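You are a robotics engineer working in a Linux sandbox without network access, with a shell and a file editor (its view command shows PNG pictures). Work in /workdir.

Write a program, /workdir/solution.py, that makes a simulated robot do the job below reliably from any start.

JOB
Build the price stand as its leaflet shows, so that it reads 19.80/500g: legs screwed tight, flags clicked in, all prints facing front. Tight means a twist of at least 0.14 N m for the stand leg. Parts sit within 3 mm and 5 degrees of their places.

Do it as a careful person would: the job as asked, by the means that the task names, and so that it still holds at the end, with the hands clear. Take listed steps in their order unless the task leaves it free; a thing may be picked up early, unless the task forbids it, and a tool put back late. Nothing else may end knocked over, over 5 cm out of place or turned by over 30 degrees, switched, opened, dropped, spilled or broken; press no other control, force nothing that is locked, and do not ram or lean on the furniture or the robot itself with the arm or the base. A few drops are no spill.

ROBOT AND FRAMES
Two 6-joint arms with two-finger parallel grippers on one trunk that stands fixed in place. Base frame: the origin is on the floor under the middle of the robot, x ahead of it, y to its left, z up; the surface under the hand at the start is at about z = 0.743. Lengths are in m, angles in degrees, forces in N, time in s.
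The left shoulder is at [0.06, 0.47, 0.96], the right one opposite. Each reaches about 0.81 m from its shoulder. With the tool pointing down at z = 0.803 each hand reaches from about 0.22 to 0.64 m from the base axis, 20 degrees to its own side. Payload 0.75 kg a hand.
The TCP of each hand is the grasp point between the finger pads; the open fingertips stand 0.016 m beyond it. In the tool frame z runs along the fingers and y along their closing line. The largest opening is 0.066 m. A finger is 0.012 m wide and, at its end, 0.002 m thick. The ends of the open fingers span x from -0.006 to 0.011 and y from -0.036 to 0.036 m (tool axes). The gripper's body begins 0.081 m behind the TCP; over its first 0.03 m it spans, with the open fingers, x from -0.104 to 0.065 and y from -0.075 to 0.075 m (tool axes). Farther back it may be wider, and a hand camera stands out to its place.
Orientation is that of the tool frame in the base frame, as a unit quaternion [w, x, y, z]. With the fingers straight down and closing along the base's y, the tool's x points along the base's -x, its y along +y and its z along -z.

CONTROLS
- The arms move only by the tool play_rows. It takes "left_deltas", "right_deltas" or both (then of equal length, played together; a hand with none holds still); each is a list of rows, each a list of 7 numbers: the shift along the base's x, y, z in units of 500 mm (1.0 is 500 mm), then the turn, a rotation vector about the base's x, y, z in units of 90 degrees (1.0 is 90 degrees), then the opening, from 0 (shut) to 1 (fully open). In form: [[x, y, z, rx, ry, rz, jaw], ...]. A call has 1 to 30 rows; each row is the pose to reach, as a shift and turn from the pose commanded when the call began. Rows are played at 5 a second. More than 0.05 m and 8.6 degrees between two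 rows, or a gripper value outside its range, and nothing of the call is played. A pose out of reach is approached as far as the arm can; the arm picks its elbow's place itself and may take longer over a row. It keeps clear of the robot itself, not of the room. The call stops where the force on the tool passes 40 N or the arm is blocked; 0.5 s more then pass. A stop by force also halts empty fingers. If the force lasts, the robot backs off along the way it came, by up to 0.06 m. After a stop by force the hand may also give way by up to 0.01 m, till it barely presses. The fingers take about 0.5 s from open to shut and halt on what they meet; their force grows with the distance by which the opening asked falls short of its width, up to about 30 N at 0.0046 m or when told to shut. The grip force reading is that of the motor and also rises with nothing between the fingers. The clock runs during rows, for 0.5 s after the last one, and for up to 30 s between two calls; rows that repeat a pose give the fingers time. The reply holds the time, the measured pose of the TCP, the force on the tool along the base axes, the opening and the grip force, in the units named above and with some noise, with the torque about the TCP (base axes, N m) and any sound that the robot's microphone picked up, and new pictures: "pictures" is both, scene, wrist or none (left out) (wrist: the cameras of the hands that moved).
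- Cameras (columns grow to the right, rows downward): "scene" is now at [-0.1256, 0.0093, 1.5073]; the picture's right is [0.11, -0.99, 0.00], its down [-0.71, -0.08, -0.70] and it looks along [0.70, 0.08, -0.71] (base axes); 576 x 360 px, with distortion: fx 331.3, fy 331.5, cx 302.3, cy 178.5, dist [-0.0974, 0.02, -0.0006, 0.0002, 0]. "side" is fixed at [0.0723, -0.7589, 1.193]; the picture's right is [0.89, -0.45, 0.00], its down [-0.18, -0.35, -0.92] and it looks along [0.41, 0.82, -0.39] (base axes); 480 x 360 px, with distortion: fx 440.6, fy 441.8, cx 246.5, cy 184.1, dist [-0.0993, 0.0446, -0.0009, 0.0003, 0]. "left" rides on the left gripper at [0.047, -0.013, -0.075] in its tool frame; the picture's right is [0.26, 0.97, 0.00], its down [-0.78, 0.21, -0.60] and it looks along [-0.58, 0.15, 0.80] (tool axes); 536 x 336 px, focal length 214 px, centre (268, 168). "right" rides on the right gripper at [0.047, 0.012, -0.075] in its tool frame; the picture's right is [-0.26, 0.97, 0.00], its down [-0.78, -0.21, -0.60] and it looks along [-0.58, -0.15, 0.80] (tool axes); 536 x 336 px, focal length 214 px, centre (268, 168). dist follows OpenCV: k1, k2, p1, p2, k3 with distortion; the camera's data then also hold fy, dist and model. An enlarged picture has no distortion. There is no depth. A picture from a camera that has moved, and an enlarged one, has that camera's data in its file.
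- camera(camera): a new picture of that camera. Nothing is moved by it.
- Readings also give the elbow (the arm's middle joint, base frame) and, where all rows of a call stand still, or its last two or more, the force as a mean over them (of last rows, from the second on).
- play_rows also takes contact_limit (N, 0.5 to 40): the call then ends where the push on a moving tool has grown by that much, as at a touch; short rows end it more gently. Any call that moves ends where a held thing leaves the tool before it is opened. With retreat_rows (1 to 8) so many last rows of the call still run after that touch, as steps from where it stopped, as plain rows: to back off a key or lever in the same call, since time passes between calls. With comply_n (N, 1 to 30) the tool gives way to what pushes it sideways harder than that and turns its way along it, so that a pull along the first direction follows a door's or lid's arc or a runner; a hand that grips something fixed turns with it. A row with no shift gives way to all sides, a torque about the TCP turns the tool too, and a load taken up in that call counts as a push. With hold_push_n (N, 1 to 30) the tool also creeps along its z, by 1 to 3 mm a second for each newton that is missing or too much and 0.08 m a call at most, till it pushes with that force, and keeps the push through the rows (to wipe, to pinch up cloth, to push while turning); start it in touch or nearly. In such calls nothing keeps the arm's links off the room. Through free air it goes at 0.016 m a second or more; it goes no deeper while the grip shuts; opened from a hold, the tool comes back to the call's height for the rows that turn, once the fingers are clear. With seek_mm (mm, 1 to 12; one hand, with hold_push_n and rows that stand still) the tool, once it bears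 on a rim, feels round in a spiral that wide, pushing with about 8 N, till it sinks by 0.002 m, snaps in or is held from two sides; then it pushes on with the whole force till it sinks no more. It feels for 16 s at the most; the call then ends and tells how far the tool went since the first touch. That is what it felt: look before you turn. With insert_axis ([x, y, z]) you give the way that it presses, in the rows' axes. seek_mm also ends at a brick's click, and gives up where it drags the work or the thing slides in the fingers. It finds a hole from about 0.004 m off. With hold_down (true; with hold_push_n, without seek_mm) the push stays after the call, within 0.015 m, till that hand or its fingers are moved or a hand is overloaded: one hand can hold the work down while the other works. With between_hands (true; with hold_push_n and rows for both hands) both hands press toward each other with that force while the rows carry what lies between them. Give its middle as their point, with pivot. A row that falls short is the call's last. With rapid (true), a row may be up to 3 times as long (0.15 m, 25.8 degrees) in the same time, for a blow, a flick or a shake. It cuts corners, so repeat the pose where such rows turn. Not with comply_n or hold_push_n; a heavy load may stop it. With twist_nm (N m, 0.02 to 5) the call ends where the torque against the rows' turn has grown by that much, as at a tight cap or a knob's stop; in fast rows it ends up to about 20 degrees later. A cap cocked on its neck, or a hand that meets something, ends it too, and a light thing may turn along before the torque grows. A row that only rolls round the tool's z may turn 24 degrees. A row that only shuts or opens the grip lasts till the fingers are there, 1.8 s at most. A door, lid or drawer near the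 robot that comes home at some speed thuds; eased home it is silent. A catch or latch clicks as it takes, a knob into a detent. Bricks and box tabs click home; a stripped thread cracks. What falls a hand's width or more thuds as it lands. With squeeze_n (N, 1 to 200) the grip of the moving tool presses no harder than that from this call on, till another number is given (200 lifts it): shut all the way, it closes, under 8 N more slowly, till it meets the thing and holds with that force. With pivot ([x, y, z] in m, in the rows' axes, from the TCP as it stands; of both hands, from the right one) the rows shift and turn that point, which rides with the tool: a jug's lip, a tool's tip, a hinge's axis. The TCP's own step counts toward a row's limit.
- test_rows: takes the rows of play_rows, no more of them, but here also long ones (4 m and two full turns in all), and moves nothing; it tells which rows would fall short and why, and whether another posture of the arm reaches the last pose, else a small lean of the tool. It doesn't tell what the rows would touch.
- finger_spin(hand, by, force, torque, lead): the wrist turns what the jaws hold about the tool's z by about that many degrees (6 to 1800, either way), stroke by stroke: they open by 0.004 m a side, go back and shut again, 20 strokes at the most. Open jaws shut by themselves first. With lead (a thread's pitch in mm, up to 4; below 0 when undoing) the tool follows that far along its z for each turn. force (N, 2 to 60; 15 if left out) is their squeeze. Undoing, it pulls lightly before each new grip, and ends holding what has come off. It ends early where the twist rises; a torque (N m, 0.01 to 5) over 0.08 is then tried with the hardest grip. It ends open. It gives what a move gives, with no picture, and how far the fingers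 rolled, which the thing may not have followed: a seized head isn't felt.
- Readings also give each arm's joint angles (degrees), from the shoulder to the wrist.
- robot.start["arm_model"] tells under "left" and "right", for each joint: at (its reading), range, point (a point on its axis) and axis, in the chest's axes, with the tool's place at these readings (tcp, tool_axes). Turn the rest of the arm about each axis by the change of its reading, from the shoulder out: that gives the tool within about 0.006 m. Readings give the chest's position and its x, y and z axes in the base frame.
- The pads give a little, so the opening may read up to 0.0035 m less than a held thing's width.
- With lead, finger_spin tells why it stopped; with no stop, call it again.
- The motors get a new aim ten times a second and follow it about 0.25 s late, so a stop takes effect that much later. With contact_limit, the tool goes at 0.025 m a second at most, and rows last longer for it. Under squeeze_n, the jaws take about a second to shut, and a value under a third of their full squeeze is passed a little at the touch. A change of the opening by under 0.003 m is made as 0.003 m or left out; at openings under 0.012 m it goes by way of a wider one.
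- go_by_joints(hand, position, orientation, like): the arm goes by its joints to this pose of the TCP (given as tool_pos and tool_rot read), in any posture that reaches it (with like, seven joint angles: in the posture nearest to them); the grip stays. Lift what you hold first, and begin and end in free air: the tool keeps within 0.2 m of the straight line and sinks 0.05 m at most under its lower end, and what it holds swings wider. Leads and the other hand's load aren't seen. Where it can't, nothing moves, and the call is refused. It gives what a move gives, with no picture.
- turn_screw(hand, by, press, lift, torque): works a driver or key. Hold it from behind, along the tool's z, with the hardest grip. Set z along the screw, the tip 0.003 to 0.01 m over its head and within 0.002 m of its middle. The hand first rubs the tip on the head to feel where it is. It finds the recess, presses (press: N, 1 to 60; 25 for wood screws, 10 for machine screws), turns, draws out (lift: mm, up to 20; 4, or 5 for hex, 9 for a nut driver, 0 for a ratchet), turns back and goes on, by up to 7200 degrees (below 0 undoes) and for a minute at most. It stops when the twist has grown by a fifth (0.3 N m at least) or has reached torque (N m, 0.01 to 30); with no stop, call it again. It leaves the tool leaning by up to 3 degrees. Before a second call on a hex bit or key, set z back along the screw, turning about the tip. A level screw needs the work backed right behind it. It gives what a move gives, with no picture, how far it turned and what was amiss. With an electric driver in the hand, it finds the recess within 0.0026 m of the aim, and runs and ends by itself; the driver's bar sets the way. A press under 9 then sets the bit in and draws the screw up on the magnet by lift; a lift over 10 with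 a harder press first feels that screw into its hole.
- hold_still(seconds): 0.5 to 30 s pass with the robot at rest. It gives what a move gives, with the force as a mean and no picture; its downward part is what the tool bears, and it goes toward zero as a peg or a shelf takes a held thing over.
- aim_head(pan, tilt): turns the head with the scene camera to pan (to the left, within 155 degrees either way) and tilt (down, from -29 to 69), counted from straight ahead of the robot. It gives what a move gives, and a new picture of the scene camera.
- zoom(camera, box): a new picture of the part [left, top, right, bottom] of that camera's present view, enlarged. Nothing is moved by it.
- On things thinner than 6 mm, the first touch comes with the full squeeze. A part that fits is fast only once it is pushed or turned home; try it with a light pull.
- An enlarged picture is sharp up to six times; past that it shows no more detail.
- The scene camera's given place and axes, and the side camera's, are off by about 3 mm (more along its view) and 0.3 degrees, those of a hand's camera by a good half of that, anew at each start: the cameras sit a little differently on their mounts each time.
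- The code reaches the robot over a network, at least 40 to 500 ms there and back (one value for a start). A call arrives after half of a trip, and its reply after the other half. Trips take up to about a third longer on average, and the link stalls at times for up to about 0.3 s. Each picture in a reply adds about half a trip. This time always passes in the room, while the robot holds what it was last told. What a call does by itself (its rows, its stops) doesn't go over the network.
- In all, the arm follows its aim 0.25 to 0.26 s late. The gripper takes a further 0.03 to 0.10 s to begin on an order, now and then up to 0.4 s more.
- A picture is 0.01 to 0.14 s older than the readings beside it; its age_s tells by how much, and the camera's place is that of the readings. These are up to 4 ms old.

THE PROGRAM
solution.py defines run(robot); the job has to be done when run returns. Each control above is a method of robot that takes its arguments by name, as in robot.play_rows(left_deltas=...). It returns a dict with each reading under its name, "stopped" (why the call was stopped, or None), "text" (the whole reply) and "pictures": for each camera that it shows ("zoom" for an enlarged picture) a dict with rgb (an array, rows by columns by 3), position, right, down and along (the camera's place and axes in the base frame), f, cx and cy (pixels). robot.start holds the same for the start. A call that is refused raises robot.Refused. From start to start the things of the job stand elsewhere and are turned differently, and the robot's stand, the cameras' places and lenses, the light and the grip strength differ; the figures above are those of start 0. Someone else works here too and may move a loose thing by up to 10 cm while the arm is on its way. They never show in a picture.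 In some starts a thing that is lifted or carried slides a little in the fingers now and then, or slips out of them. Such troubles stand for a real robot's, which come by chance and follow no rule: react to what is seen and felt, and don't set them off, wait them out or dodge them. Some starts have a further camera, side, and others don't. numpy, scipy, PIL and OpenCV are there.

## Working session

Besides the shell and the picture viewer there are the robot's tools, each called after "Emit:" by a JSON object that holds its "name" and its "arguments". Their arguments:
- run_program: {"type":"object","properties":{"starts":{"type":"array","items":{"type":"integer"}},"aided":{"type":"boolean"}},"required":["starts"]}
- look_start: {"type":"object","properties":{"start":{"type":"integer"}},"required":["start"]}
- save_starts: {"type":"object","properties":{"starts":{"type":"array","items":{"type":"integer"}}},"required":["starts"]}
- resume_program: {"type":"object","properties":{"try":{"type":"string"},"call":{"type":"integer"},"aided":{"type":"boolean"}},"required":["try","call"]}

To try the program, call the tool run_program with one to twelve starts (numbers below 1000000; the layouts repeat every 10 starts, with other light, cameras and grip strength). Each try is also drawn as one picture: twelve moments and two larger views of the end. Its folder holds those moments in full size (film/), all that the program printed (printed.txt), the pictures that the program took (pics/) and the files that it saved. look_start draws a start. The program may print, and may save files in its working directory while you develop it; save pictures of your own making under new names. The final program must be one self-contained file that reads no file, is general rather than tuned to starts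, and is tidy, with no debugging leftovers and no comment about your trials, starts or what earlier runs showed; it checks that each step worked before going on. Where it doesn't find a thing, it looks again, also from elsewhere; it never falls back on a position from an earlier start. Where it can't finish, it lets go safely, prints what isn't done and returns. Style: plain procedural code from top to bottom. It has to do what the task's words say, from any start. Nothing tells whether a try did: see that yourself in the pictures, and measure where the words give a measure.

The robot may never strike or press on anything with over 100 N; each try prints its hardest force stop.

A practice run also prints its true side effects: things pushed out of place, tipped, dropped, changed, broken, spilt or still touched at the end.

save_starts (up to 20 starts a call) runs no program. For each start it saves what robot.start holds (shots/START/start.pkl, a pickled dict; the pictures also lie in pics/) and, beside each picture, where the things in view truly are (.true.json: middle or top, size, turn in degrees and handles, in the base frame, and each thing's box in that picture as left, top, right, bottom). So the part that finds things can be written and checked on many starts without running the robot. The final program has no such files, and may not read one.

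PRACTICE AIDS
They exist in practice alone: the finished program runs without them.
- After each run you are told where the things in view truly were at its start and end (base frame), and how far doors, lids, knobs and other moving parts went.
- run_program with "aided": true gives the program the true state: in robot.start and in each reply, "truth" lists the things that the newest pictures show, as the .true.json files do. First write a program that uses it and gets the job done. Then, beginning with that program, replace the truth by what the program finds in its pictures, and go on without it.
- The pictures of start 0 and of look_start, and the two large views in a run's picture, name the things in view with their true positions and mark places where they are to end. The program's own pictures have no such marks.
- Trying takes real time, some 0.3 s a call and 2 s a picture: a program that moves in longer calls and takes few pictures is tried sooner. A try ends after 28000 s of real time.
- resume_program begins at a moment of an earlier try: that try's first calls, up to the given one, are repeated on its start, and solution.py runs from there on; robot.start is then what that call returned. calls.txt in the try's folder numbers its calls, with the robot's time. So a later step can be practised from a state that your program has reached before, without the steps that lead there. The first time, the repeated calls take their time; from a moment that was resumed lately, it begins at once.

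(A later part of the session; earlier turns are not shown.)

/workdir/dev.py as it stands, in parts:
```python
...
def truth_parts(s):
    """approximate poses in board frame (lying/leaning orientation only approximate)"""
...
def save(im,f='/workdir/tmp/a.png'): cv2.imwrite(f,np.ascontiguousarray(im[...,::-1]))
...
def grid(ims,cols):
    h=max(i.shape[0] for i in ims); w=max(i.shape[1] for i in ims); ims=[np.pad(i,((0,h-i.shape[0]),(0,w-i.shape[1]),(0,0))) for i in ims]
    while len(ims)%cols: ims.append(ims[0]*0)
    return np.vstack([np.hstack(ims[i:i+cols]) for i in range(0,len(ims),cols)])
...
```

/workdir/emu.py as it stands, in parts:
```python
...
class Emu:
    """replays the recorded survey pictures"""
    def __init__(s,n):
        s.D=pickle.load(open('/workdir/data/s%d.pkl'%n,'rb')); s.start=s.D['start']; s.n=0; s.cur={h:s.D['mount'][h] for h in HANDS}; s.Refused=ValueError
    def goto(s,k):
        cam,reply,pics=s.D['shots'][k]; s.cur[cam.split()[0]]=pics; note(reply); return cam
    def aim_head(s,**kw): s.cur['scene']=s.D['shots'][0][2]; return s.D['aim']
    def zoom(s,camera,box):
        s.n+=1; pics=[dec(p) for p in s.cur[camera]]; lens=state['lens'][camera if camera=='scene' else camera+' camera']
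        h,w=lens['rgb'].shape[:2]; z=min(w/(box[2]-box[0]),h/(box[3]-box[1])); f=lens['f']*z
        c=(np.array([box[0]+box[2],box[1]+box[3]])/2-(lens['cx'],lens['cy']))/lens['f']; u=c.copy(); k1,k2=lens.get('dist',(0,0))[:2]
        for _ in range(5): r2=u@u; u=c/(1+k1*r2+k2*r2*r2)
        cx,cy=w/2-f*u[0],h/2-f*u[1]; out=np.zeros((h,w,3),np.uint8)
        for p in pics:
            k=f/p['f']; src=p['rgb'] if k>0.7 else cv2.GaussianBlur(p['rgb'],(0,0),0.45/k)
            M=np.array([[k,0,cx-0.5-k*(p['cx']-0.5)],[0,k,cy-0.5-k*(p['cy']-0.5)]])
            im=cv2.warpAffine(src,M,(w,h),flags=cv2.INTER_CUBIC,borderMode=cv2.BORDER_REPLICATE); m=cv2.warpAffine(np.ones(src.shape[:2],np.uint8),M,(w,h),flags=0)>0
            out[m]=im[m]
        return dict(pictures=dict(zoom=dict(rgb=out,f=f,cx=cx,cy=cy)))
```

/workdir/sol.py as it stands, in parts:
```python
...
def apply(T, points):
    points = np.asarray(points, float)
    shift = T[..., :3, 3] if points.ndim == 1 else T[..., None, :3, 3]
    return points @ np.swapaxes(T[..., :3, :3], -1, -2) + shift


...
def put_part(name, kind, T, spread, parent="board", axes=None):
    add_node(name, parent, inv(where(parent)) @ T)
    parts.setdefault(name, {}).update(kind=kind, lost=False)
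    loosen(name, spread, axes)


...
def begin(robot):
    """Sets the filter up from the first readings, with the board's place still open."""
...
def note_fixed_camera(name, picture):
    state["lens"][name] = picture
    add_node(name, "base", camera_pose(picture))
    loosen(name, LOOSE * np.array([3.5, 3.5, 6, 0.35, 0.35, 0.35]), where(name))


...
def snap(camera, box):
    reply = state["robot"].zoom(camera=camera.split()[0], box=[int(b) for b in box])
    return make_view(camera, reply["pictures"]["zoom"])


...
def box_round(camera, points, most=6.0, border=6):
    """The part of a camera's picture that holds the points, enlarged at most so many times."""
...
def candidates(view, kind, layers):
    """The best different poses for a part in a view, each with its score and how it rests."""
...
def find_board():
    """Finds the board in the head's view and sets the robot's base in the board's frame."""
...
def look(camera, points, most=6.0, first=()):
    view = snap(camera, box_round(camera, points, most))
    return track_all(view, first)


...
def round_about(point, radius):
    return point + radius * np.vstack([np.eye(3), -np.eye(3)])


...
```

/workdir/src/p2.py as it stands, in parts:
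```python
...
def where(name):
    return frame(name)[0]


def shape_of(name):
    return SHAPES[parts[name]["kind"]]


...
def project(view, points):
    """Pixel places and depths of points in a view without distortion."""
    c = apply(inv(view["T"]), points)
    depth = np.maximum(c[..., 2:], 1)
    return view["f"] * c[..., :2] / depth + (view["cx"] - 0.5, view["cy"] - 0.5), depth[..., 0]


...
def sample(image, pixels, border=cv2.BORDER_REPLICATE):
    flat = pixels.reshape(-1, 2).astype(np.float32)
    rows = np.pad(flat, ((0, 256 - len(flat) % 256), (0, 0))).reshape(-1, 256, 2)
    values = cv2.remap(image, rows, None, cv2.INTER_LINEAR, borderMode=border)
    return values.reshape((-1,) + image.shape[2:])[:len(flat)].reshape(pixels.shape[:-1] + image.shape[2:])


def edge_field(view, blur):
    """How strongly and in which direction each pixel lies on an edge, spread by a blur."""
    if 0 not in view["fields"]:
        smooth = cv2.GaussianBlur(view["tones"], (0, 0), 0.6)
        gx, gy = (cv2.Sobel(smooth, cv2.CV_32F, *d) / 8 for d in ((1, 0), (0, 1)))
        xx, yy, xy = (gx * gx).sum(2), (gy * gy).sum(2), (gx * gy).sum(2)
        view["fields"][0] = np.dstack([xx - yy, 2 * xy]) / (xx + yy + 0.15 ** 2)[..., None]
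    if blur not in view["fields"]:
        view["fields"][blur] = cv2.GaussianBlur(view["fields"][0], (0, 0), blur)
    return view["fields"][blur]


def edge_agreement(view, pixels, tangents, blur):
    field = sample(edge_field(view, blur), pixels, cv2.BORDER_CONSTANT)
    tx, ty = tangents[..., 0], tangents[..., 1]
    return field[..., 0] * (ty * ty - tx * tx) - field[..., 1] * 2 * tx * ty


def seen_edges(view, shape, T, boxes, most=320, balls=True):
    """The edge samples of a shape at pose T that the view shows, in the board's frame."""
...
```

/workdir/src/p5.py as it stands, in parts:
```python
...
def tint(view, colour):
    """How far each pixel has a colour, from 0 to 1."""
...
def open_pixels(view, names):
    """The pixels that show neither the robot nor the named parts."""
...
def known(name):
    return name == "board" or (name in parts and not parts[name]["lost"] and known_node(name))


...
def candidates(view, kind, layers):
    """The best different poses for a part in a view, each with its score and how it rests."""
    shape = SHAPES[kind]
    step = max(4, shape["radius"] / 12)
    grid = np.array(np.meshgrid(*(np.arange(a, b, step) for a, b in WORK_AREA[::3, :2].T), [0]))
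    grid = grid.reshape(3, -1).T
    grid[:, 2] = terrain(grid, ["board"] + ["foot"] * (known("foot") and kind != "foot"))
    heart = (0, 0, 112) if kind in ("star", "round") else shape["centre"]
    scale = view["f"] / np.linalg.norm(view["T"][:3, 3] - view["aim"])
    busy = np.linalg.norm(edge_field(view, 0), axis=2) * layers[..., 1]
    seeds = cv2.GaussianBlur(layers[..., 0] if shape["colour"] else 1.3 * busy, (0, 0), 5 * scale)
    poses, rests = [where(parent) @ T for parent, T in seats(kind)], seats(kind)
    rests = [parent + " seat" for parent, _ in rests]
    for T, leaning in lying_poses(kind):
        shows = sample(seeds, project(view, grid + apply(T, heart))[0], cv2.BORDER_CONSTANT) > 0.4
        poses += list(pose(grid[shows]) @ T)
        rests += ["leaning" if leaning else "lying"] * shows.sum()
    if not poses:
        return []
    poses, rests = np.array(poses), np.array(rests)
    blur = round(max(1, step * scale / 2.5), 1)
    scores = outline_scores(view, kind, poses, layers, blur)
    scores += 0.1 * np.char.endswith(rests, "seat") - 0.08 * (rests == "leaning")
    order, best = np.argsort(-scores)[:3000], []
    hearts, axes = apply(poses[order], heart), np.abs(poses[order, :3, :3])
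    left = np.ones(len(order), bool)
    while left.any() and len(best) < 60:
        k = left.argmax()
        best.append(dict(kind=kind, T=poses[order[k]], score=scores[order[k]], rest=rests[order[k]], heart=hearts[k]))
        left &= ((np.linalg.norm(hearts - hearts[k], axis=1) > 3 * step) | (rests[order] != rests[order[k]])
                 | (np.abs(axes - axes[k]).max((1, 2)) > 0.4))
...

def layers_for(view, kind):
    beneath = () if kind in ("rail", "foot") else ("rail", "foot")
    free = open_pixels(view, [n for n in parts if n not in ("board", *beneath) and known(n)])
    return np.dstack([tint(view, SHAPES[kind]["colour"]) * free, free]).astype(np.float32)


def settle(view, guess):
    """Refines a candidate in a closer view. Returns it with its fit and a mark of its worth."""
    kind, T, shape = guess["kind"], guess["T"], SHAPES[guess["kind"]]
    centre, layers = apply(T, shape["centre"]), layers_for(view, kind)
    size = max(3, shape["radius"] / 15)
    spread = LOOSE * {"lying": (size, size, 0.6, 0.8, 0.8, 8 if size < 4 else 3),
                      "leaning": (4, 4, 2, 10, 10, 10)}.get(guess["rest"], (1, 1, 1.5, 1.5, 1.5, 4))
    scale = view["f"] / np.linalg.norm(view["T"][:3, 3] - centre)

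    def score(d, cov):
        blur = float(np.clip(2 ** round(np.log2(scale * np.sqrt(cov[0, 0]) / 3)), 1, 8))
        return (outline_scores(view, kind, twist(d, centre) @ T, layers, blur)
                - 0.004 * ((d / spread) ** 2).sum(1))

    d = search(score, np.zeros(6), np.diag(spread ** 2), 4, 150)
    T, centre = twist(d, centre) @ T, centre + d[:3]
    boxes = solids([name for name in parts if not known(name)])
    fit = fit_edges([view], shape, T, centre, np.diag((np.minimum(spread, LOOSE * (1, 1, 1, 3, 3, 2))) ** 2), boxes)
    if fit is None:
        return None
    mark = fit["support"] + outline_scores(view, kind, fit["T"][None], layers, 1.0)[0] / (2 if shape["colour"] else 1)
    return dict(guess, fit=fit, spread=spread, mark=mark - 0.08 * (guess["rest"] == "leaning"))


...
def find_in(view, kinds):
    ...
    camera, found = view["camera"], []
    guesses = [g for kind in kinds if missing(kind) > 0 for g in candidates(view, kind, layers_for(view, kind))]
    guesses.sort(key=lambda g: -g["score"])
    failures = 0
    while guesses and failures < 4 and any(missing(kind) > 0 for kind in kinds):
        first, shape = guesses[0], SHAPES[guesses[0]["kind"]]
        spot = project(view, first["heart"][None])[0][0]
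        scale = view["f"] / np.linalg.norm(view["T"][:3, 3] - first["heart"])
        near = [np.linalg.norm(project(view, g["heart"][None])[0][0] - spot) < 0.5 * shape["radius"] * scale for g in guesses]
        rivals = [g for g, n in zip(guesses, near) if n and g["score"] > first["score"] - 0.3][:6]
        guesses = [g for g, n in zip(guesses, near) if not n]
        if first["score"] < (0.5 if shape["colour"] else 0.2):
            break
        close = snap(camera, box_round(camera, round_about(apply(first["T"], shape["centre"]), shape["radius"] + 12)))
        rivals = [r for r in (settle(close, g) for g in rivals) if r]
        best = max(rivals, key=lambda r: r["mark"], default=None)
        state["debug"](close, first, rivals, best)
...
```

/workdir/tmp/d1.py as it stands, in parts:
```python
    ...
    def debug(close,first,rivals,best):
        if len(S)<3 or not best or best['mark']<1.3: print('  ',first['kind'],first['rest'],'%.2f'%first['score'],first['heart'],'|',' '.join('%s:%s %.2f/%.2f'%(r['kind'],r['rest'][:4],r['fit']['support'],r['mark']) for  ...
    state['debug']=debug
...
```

View /workdir/tmp/a.png

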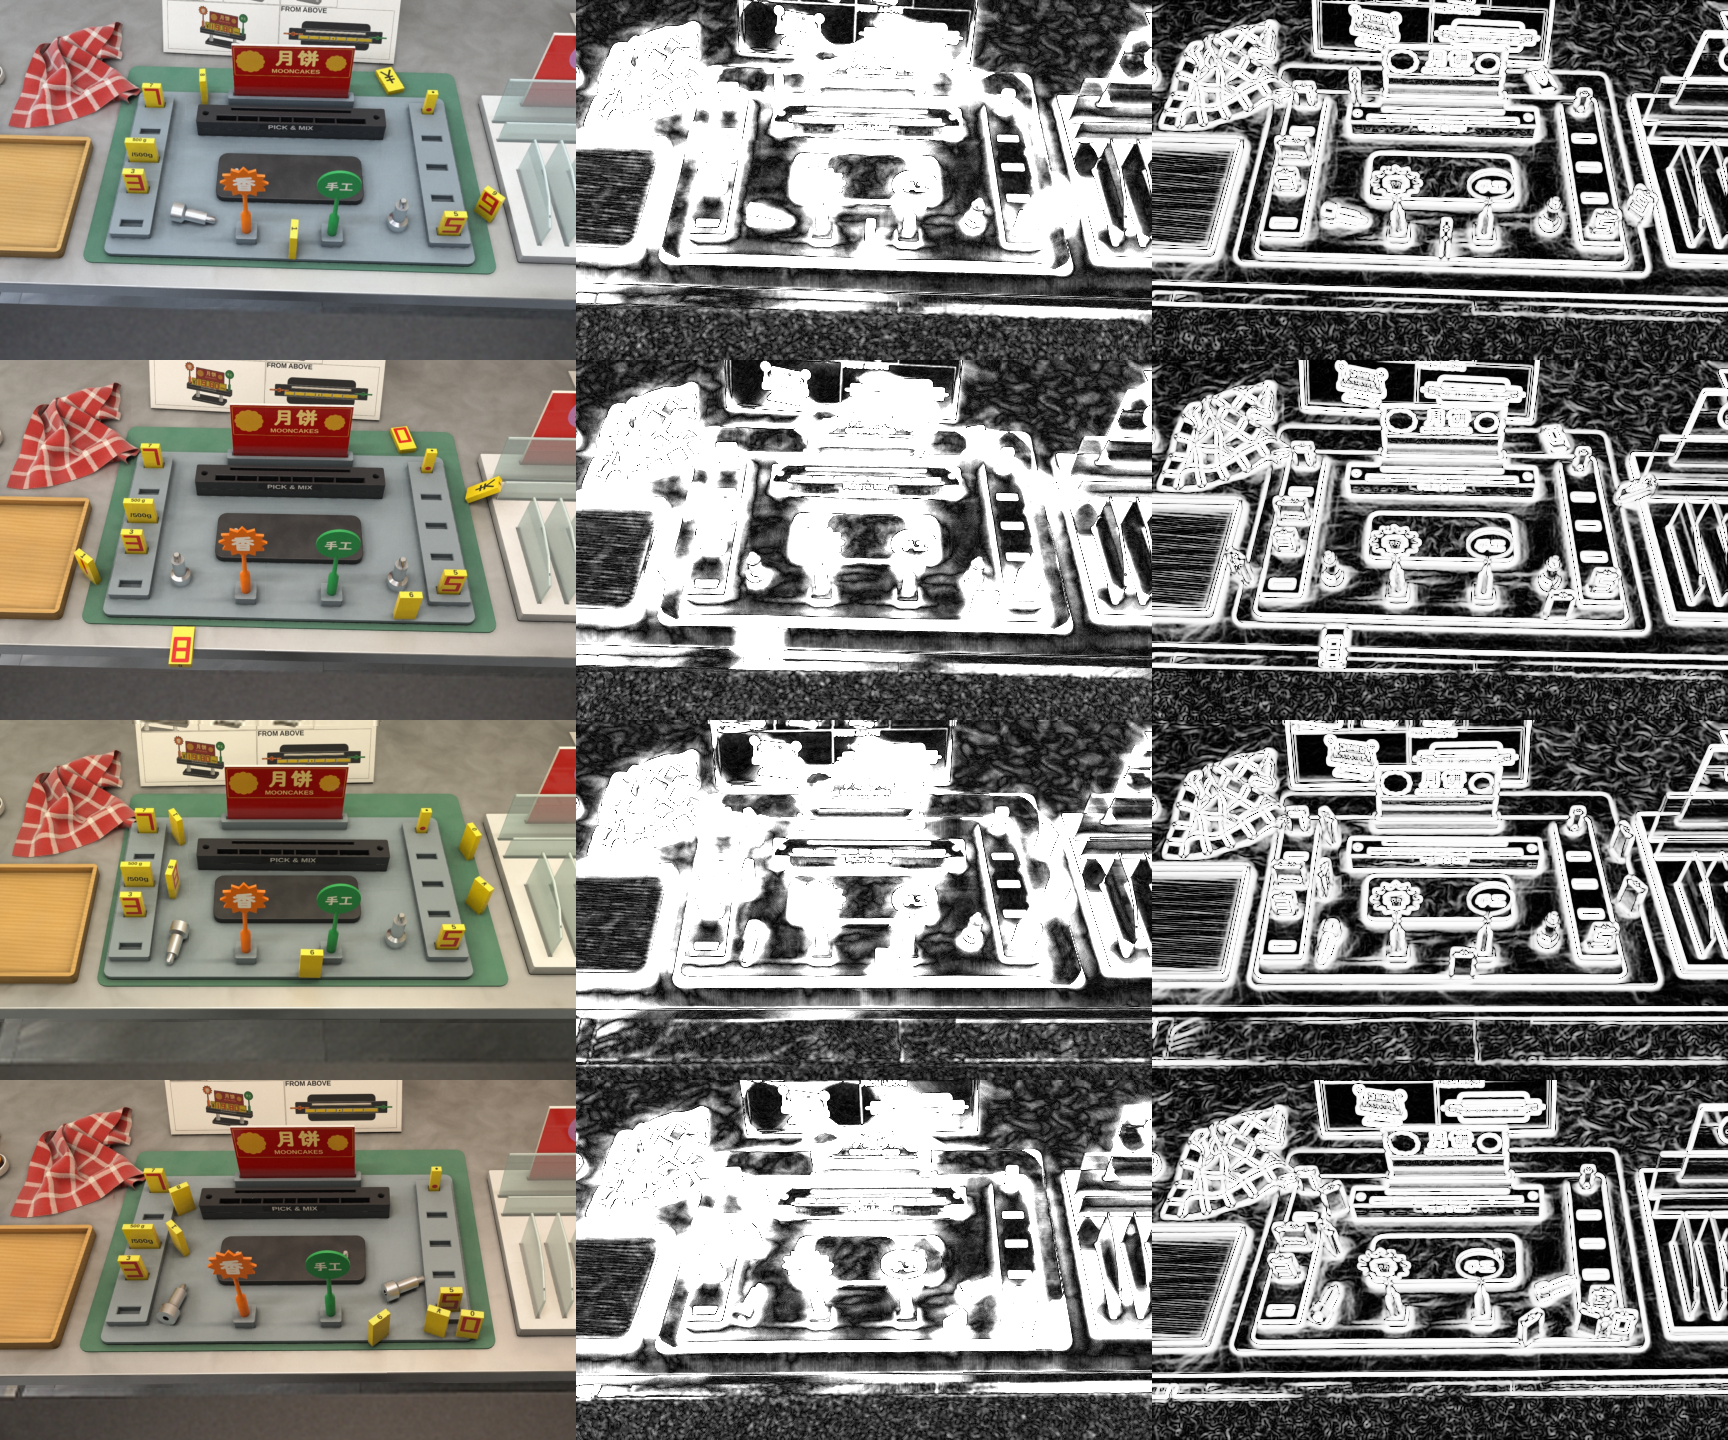

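```bash
cd /workdir && python3 - <<'E'
p='/workdir/src/p2.py'; s=open(p).read()
old=s[s.index('def edge_field'):s.index('def edge_agreement')]
new='''def edge_field(view, blur):
    """How strongly and in which direction each pixel lies on an edge, spread by a blur."""
    fields = view["fields"]
    if not fields:
        smooth = cv2.GaussianBlur(view["tones"], (0, 0), 0.6)
        gx, gy = (cv2.Sobel(smooth, cv2.CV_32F, *d) / 8 for d in ((1, 0), (0, 1)))
        xx, yy, xy = (gx * gx).sum(2), (gy * gy).sum(2), (gx * gy).sum(2)
        power, bearing = xx + yy, np.arctan2(2 * xy, xx - yy) / 2
        pixels = np.indices(power.shape, np.float32)[::-1].transpose(1, 2, 0)
        across = np.dstack([np.cos(bearing), np.sin(bearing)])
        crest = power >= np.maximum(sample(power, pixels + across), sample(power, pixels - across))
        fields[0] = np.dstack([xx - yy, 2 * xy]) * (crest / (power + 0.15 ** 2))[..., None]
    if blur not in fields:
        field = 2.5 * blur * cv2.GaussianBlur(fields[0], (0, 0), blur)
        fields[blur] = field / np.maximum(np.hypot(field[..., :1], field[..., 1:]), 1)
    return fields[blur]


'''
s=s.replace(old,new); open(p,'w').write(s)

p='/workdir/src/p5.py'; s=open(p).read()
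old=s[s.index('def layers_for'):s.index('def settle')]
new='''def layers_for(view, kind):
    """For each pixel, whether it has a kind's colour and whether it is still to be explained."""
    grounds = [name for name in ("board", "rail", "foot") if known(name)]
    covers = [name for name in parts if known(name) and name not in grounds]
    free = open_pixels(view, covers + ["rail"] * (kind == "foot" and known("rail")))
    if kind == "leg":
        for name in grounds:
            edges = seen_edges(view, shape_of(name), where(name), [], 3000, False)
            for pixel in project(view, edges[:, :3])[0]:
                cv2.circle(free, np.int32(pixel.round()).tolist(), 2, 0, -1)
    return np.dstack([tint(view, SHAPES[kind]["colour"]) * free, free]).astype(np.float32)


'''
s=s.replace(old,new)
s=s.replace('1.3 * busy','5 * scale * busy')
s=s.replace('step = max(4, shape["radius"] / 12)','step = max(3, shape["radius"] / 12)')
s=s.replace('scores += 0.1 * np.char','scores += 0.25 * np.char')
s=s.replace('(1, 1, 1.5, 1.5, 1.5, 4)','(1.5, 1.5, 1.5, 2, 2, 4)')
s=s.replace('mark=mark - 0.08 * (guess["rest"] == "leaning"))','mark=mark - 0.1 * (guess["rest"] == "leaning") + 0.15 * guess["rest"].endswith("seat"))')
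s=s.replace('''near = [np.linalg.norm(project(view, g["heart"][None])[0][0] - spot) < 0.5''','''near = [np.linalg.norm(project(view, g["heart"][None])[0][0] - spot) < 0.6''')
open(p,'w').write(s)
E
./py tmp/d1.py 30 39 | cut -c1-200
```

```text
30 board 0.8403547671840355 [-4.13 -1.58 -5.63] [-0.    0.    0.02] 0.9s
   card leaning 1.12 [125.19  18.62  45.96] | card:lean 0.87/0.95 card:lean 0.79/1.00 card:lean 0.58/0.78 card:boar 0.98/1.47 card:lean 0.77/0.89 card:lean 0.55/0.70
   star board seat 1.63 [-125.   60.  128.] | star:boar 0.84/1.73 star:boar 0.58/1.31
   round board seat 1.80 [-125.  -60.  128.] | round:boar 0.86/1.79 round:boar 0.77/1.63
   rail lying 1.82 [81.98 -2.3  17.  ] | rail:lyin 0.94/1.76
   foot lying 1.38 [-27.57  -4.52  12.  ] | foot:lyin 0.99/1.85 foot:lyin 0.99/1.85
   tile16 lying 1.66 [140. 146.  28.] | tile16:lyin 0.74/1.60 tile16:lyin 0.92/1.80 tile30:lyin 0.95/1.83 tile16:lyin 0.95/1.82
   tile16 board seat 1.62 [ 116. -225.   29.] | tile16:boar 0.96/1.92 tile16:lean 0.91/1.67 tile16:lyin 0.51/1.22 tile16:lean 0.90/1.66 tile16:lyin 0.89/1.60
   tile30 lying 1.60 [ -73. -289.   20.] | tile30:lyin 0.94/1.84 tile30:lyin 0.94/1.85 tile30:lean 0.57/1.09 tile30:lean 0.88/1.46
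   tile30 board seat 1.50 [116. 225.  29.] | tile30:boar 0.88/1.88 tile30:lean 0.72/1.31 tile30:lean 0.88/1.58 tile30:lyin 0.43/1.08 tile30:lyin 0.56/1.10 tile30:lean 0.89/1.58
   tile30 board seat 1.49 [-58. 225.  29.] | tile30:boar 0.77/1.75 tile30:lyin 0.73/1.43 tile30:lyin 0.57/1.20
   tile30 lying 1.44 [-145.   -7.   28.] | tile30:lyin 1.00/1.89 tile30:lyin 0.75/1.50 tile30:lyin 0.36/1.11
   tile30 board seat 1.44 [-116. -225.   29.] | tile30:boar 0.95/1.87 tile30:lyin 0.82/1.41 tile30:lean 0.64/1.04 tile30:lyin 0.59/1.09 tile30:lean 0.77/1.37
   tile44 board seat 1.43 [  0. 225.  29.] | tile44:boar 0.97/1.93 tile44:lyin 0.77/1.35 tile44:lean 0.73/1.48 tile44:lean 0.96/1.66 tile44:lyin 0.64/1.22
   tile30 lying 1.42 [ 203. -172.   -3.] | tile30:lyin 0.98/1.87 tile30:lean 0.57/1.17 tile30:lean 0.99/1.69 tile30:lean 0.59/1.21
   leg lying 0.38 [264.17 126.07   1.12] | leg:lyin 0.59/0.97 leg:lyin 0.48/0.80 leg:lyin 0.42/0.80 leg:lyin 0.52/0.69
   leg lying 0.35 [ 233.17 -143.67    1.12] | leg:lyin 0.41/0.77 leg:lyin 0.56/0.82 leg:lyin 0.52/0.81 leg:lyin 0.51/0.80 leg:lyin 0.50/0.79 leg:lyin 0.52/0.79
   leg lying 0.33 [-138.89  364.81    1.12] | leg:lyin 0.42/0.66 leg:lyin 0.48/0.76 leg:lyin 0.45/0.68
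   leg lying 0.33 [254.87 333.8    1.12] | leg:lyin 0.54/0.81 leg:lyin 0.52/0.79
   rail 0, yuan 2, one 0, nine 1, point 2, eight 1, zero 126, weight 3, card 4, leg L NONE, leg R NONE, star 1, round 1, five 3, three 3, foot 1, seven 4 | missing ['tile30', 'leg'] 19.8s 24
39 board 0.8479657387580299 [-4.73  3.31 -5.  ] [-0.   -0.   -0.04] 0.8s
   card leaning 1.23 [163.1   -0.33  37.96] | card:lean 0.81/1.15 card:lean 0.69/0.90 card:lean 0.85/0.95 card:lean 0.73/0.79 card:boar 0.99/1.60 card:lean 0.67/0.88
   star board seat 1.61 [-125.   60.  128.] | star:boar 0.86/1.72 star:boar 0.58/1.28
   round board seat 1.69 [-125.  -60.  128.] | round:boar 0.86/1.76 round:boar 0.67/1.49
   rail lying 1.60 [81.98 -2.3  17.  ] | rail:lyin 1.00/1.76 rail:lyin 0.92/1.74 rail:lyin 0.56/1.21
   foot lying 1.38 [-27.57   5.36  12.  ] | foot:lyin 0.99/1.84
   tile30 lying 1.64 [ 80. 179.  28.] | tile30:lyin 0.94/1.81
   tile30 lying 1.64 [  2. 173.  28.] | tile30:lyin 0.99/1.91 tile16:lyin 0.43/1.14 tile16:lyin 0.83/1.55 tile16:lean 0.61/1.14 tile16:lean 0.65/1.14 tile16:lyin 0.64/1.32
   tile30 lying 1.61 [-148. -205.   28.] | tile30:lyin 0.95/1.80 tile30:lean 0.67/1.19 tile30:lean 0.86/1.54 tile30:lyin 0.93/1.78 tile30:lean 0.77/1.36
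   tile16 board seat 1.56 [ 116. -225.   29.] | tile16:boar 0.95/1.82 tile16:lean 0.78/1.40 tile16:lean 0.93/1.59 tile16:lyin 0.84/1.52 tile16:lyin 0.69/1.33
   tile30 lying 1.56 [-157. -127.   28.] | tile30:lyin 0.99/1.87
   tile30 lying 1.50 [-151. -250.   28.] | tile30:lyin 0.97/1.84
   tile30 board seat 1.42 [-58. 225.  29.] | tile30:boar 0.99/1.87 tile30:lean 0.64/1.07
   tile44 board seat 1.41 [  0. 225.  29.] | tile44:boar 0.94/1.80 tile44:lyin 0.77/1.33 tile44:lean 0.62/1.02 tile30:lean 0.59/0.91
   tile30 board seat 1.36 [116. 225.  29.] | tile30:boar 0.98/1.88 tile30:lyin 0.98/1.59 tile30:lean 0.92/1.58
   tile30 board seat 1.25 [-116. -225.   29.] | tile30:boar 0.95/1.83 tile30:lean 0.98/1.59
   leg lying 0.43 [ -83.08 -165.37   12.12] | leg:lyin 0.86/1.40 leg:lyin 0.86/1.38 leg:lyin 0.86/1.39 leg:lyin 0.51/0.67 leg:lyin 0.55/0.76 leg:lyin 0.50/0.77
   leg lying 0.40 [-101.68  160.18   12.12] | leg:lyin 0.90/1.53 leg:lyin 0.90/1.54
   rail 0, yuan 1, one 1, nine 1, point 2, eight 1, zero 1, weight 3, card 2, leg L 1, leg R 1, star 1, round 1, five 2, three 4, foot 1, seven 3 | missing [] 21.2s 23
```

```bash
cd /workdir && cat > tmp/d3.py <<'E'
from emu import *
ims=[]
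for s in range(30,40):
    e=Emu(s); begin(e); note_fixed_camera('scene',e.aim_head()['pictures']['scene']); e.goto(0); find_board()
    for x in (-90,90):
        for y in (-140,140): look('scene',round_about(np.array([x,y,0]),130))
    tp=truth_parts(s)
    for n,(k,T) in tp.items():
        if k!='leg': put_part(n,k,T,LOOSE)
    for n in ('leg L','leg R'):
        c=apply(tp[n][1],SHAPES['leg']['centre']); out=[]
        for v in (snap('scene',box_round('scene',WORK_AREA)),snap('scene',box_round('scene',round_about(np.array([-90,np.sign(c[1])*140,0]),150))),snap('scene',box_round('scene',round_about(c,45)))):
            v['aim']=c; g=candidates(v,'leg',layers_for(v,'leg')); d=[np.linalg.norm(x['heart']-c) for x in g]
            k=next((i for i,x in enumerate(d) if x<7),None); f=next((x['score'] for x,y in zip(g,d) if y>30),0)
            out.append('%s %.2f/%.2f'%(k,g[k]['score'] if k is not None else 0,f))
        print(s,n,c,out)
        px=project(v,c[None])[0][0].astype(int); ims.append(np.pad(v['rgb'],((90,90),(90,90),(0,0)))[px[1]:px[1]+180,px[0]:px[0]+180])
save(cv2.resize(grid(ims,5),None,fx=1.6,fy=1.6))
E
./py tmp/d3.py
```

```text
30 leg L [-101.  137.   11.] ['10 0.31/0.38', '1 0.40/0.40', '0 0.50/0.37']
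30 leg R [-100. -155.   31.] ['None 0.00/0.38', '0 0.45/0.33', '0 0.59/0.38']
31 leg L [-96. 133.  11.] ['30 0.27/0.38', '15 0.34/0.42', '3 0.42/0.39']
31 leg R [ -86. -147.   11.] ['32 0.27/0.38', '0 0.34/0.31', '0 0.46/0.40']
32 leg L [-126.  137.   11.] ['0 0.37/0.36', '0 0.49/0.43', '0 0.60/0.42']
32 leg R [-111. -167.   11.] ['1 0.36/0.37', '0 0.42/0.32', '0 0.55/0.43']
33 leg L [-100.  155.   31.] ['25 0.27/0.35', '16 0.34/0.43', '0 0.49/0.41']
33 leg R [-100. -155.   31.] ['None 0.00/0.35', '0 0.41/0.37', '0 0.58/0.39']
34 leg L [-100.  155.   31.] ['30 0.26/0.44', '0 0.42/0.41', '0 0.55/0.44']
34 leg R [ -82. -174.   12.] ['0 0.44/0.37', '0 0.53/0.35', '0 0.62/0.40']
35 leg L [-102.  142.   11.] ['0 0.38/0.35', '2 0.47/0.52', '0 0.51/0.37']
35 leg R [-100. -155.   31.] ['24 0.26/0.38', '0 0.45/0.38', '0 0.56/0.40']
36 leg L [-89. 153.  11.] ['9 0.31/0.36', '0 0.45/0.43', '0 0.52/0.39']
36 leg R [-100. -155.   31.] ['20 0.28/0.36', '0 0.47/0.32', '0 0.59/0.43']
37 leg L [-112.  162.   11.] ['4 0.32/0.39', '2 0.45/0.46', '0 0.49/0.42']
37 leg R [-100. -155.   32.] ['32 0.26/0.39', '0 0.42/0.33', '0 0.53/0.44']
38 leg L [-101.  172.   11.] ['0 0.41/0.37', '0 0.50/0.41', '0 0.55/0.40']
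38 leg R [-100. -155.   31.] ['43 0.27/0.41', '0 0.40/0.35', '0 0.56/0.41']
39 leg L [-101.  162.   11.] ['1 0.40/0.43', '0 0.54/0.39', '0 0.61/0.44']
39 leg R [ -77. -166.   13.] ['0 0.43/0.40', '0 0.51/0.32', '0 0.64/0.40']
```

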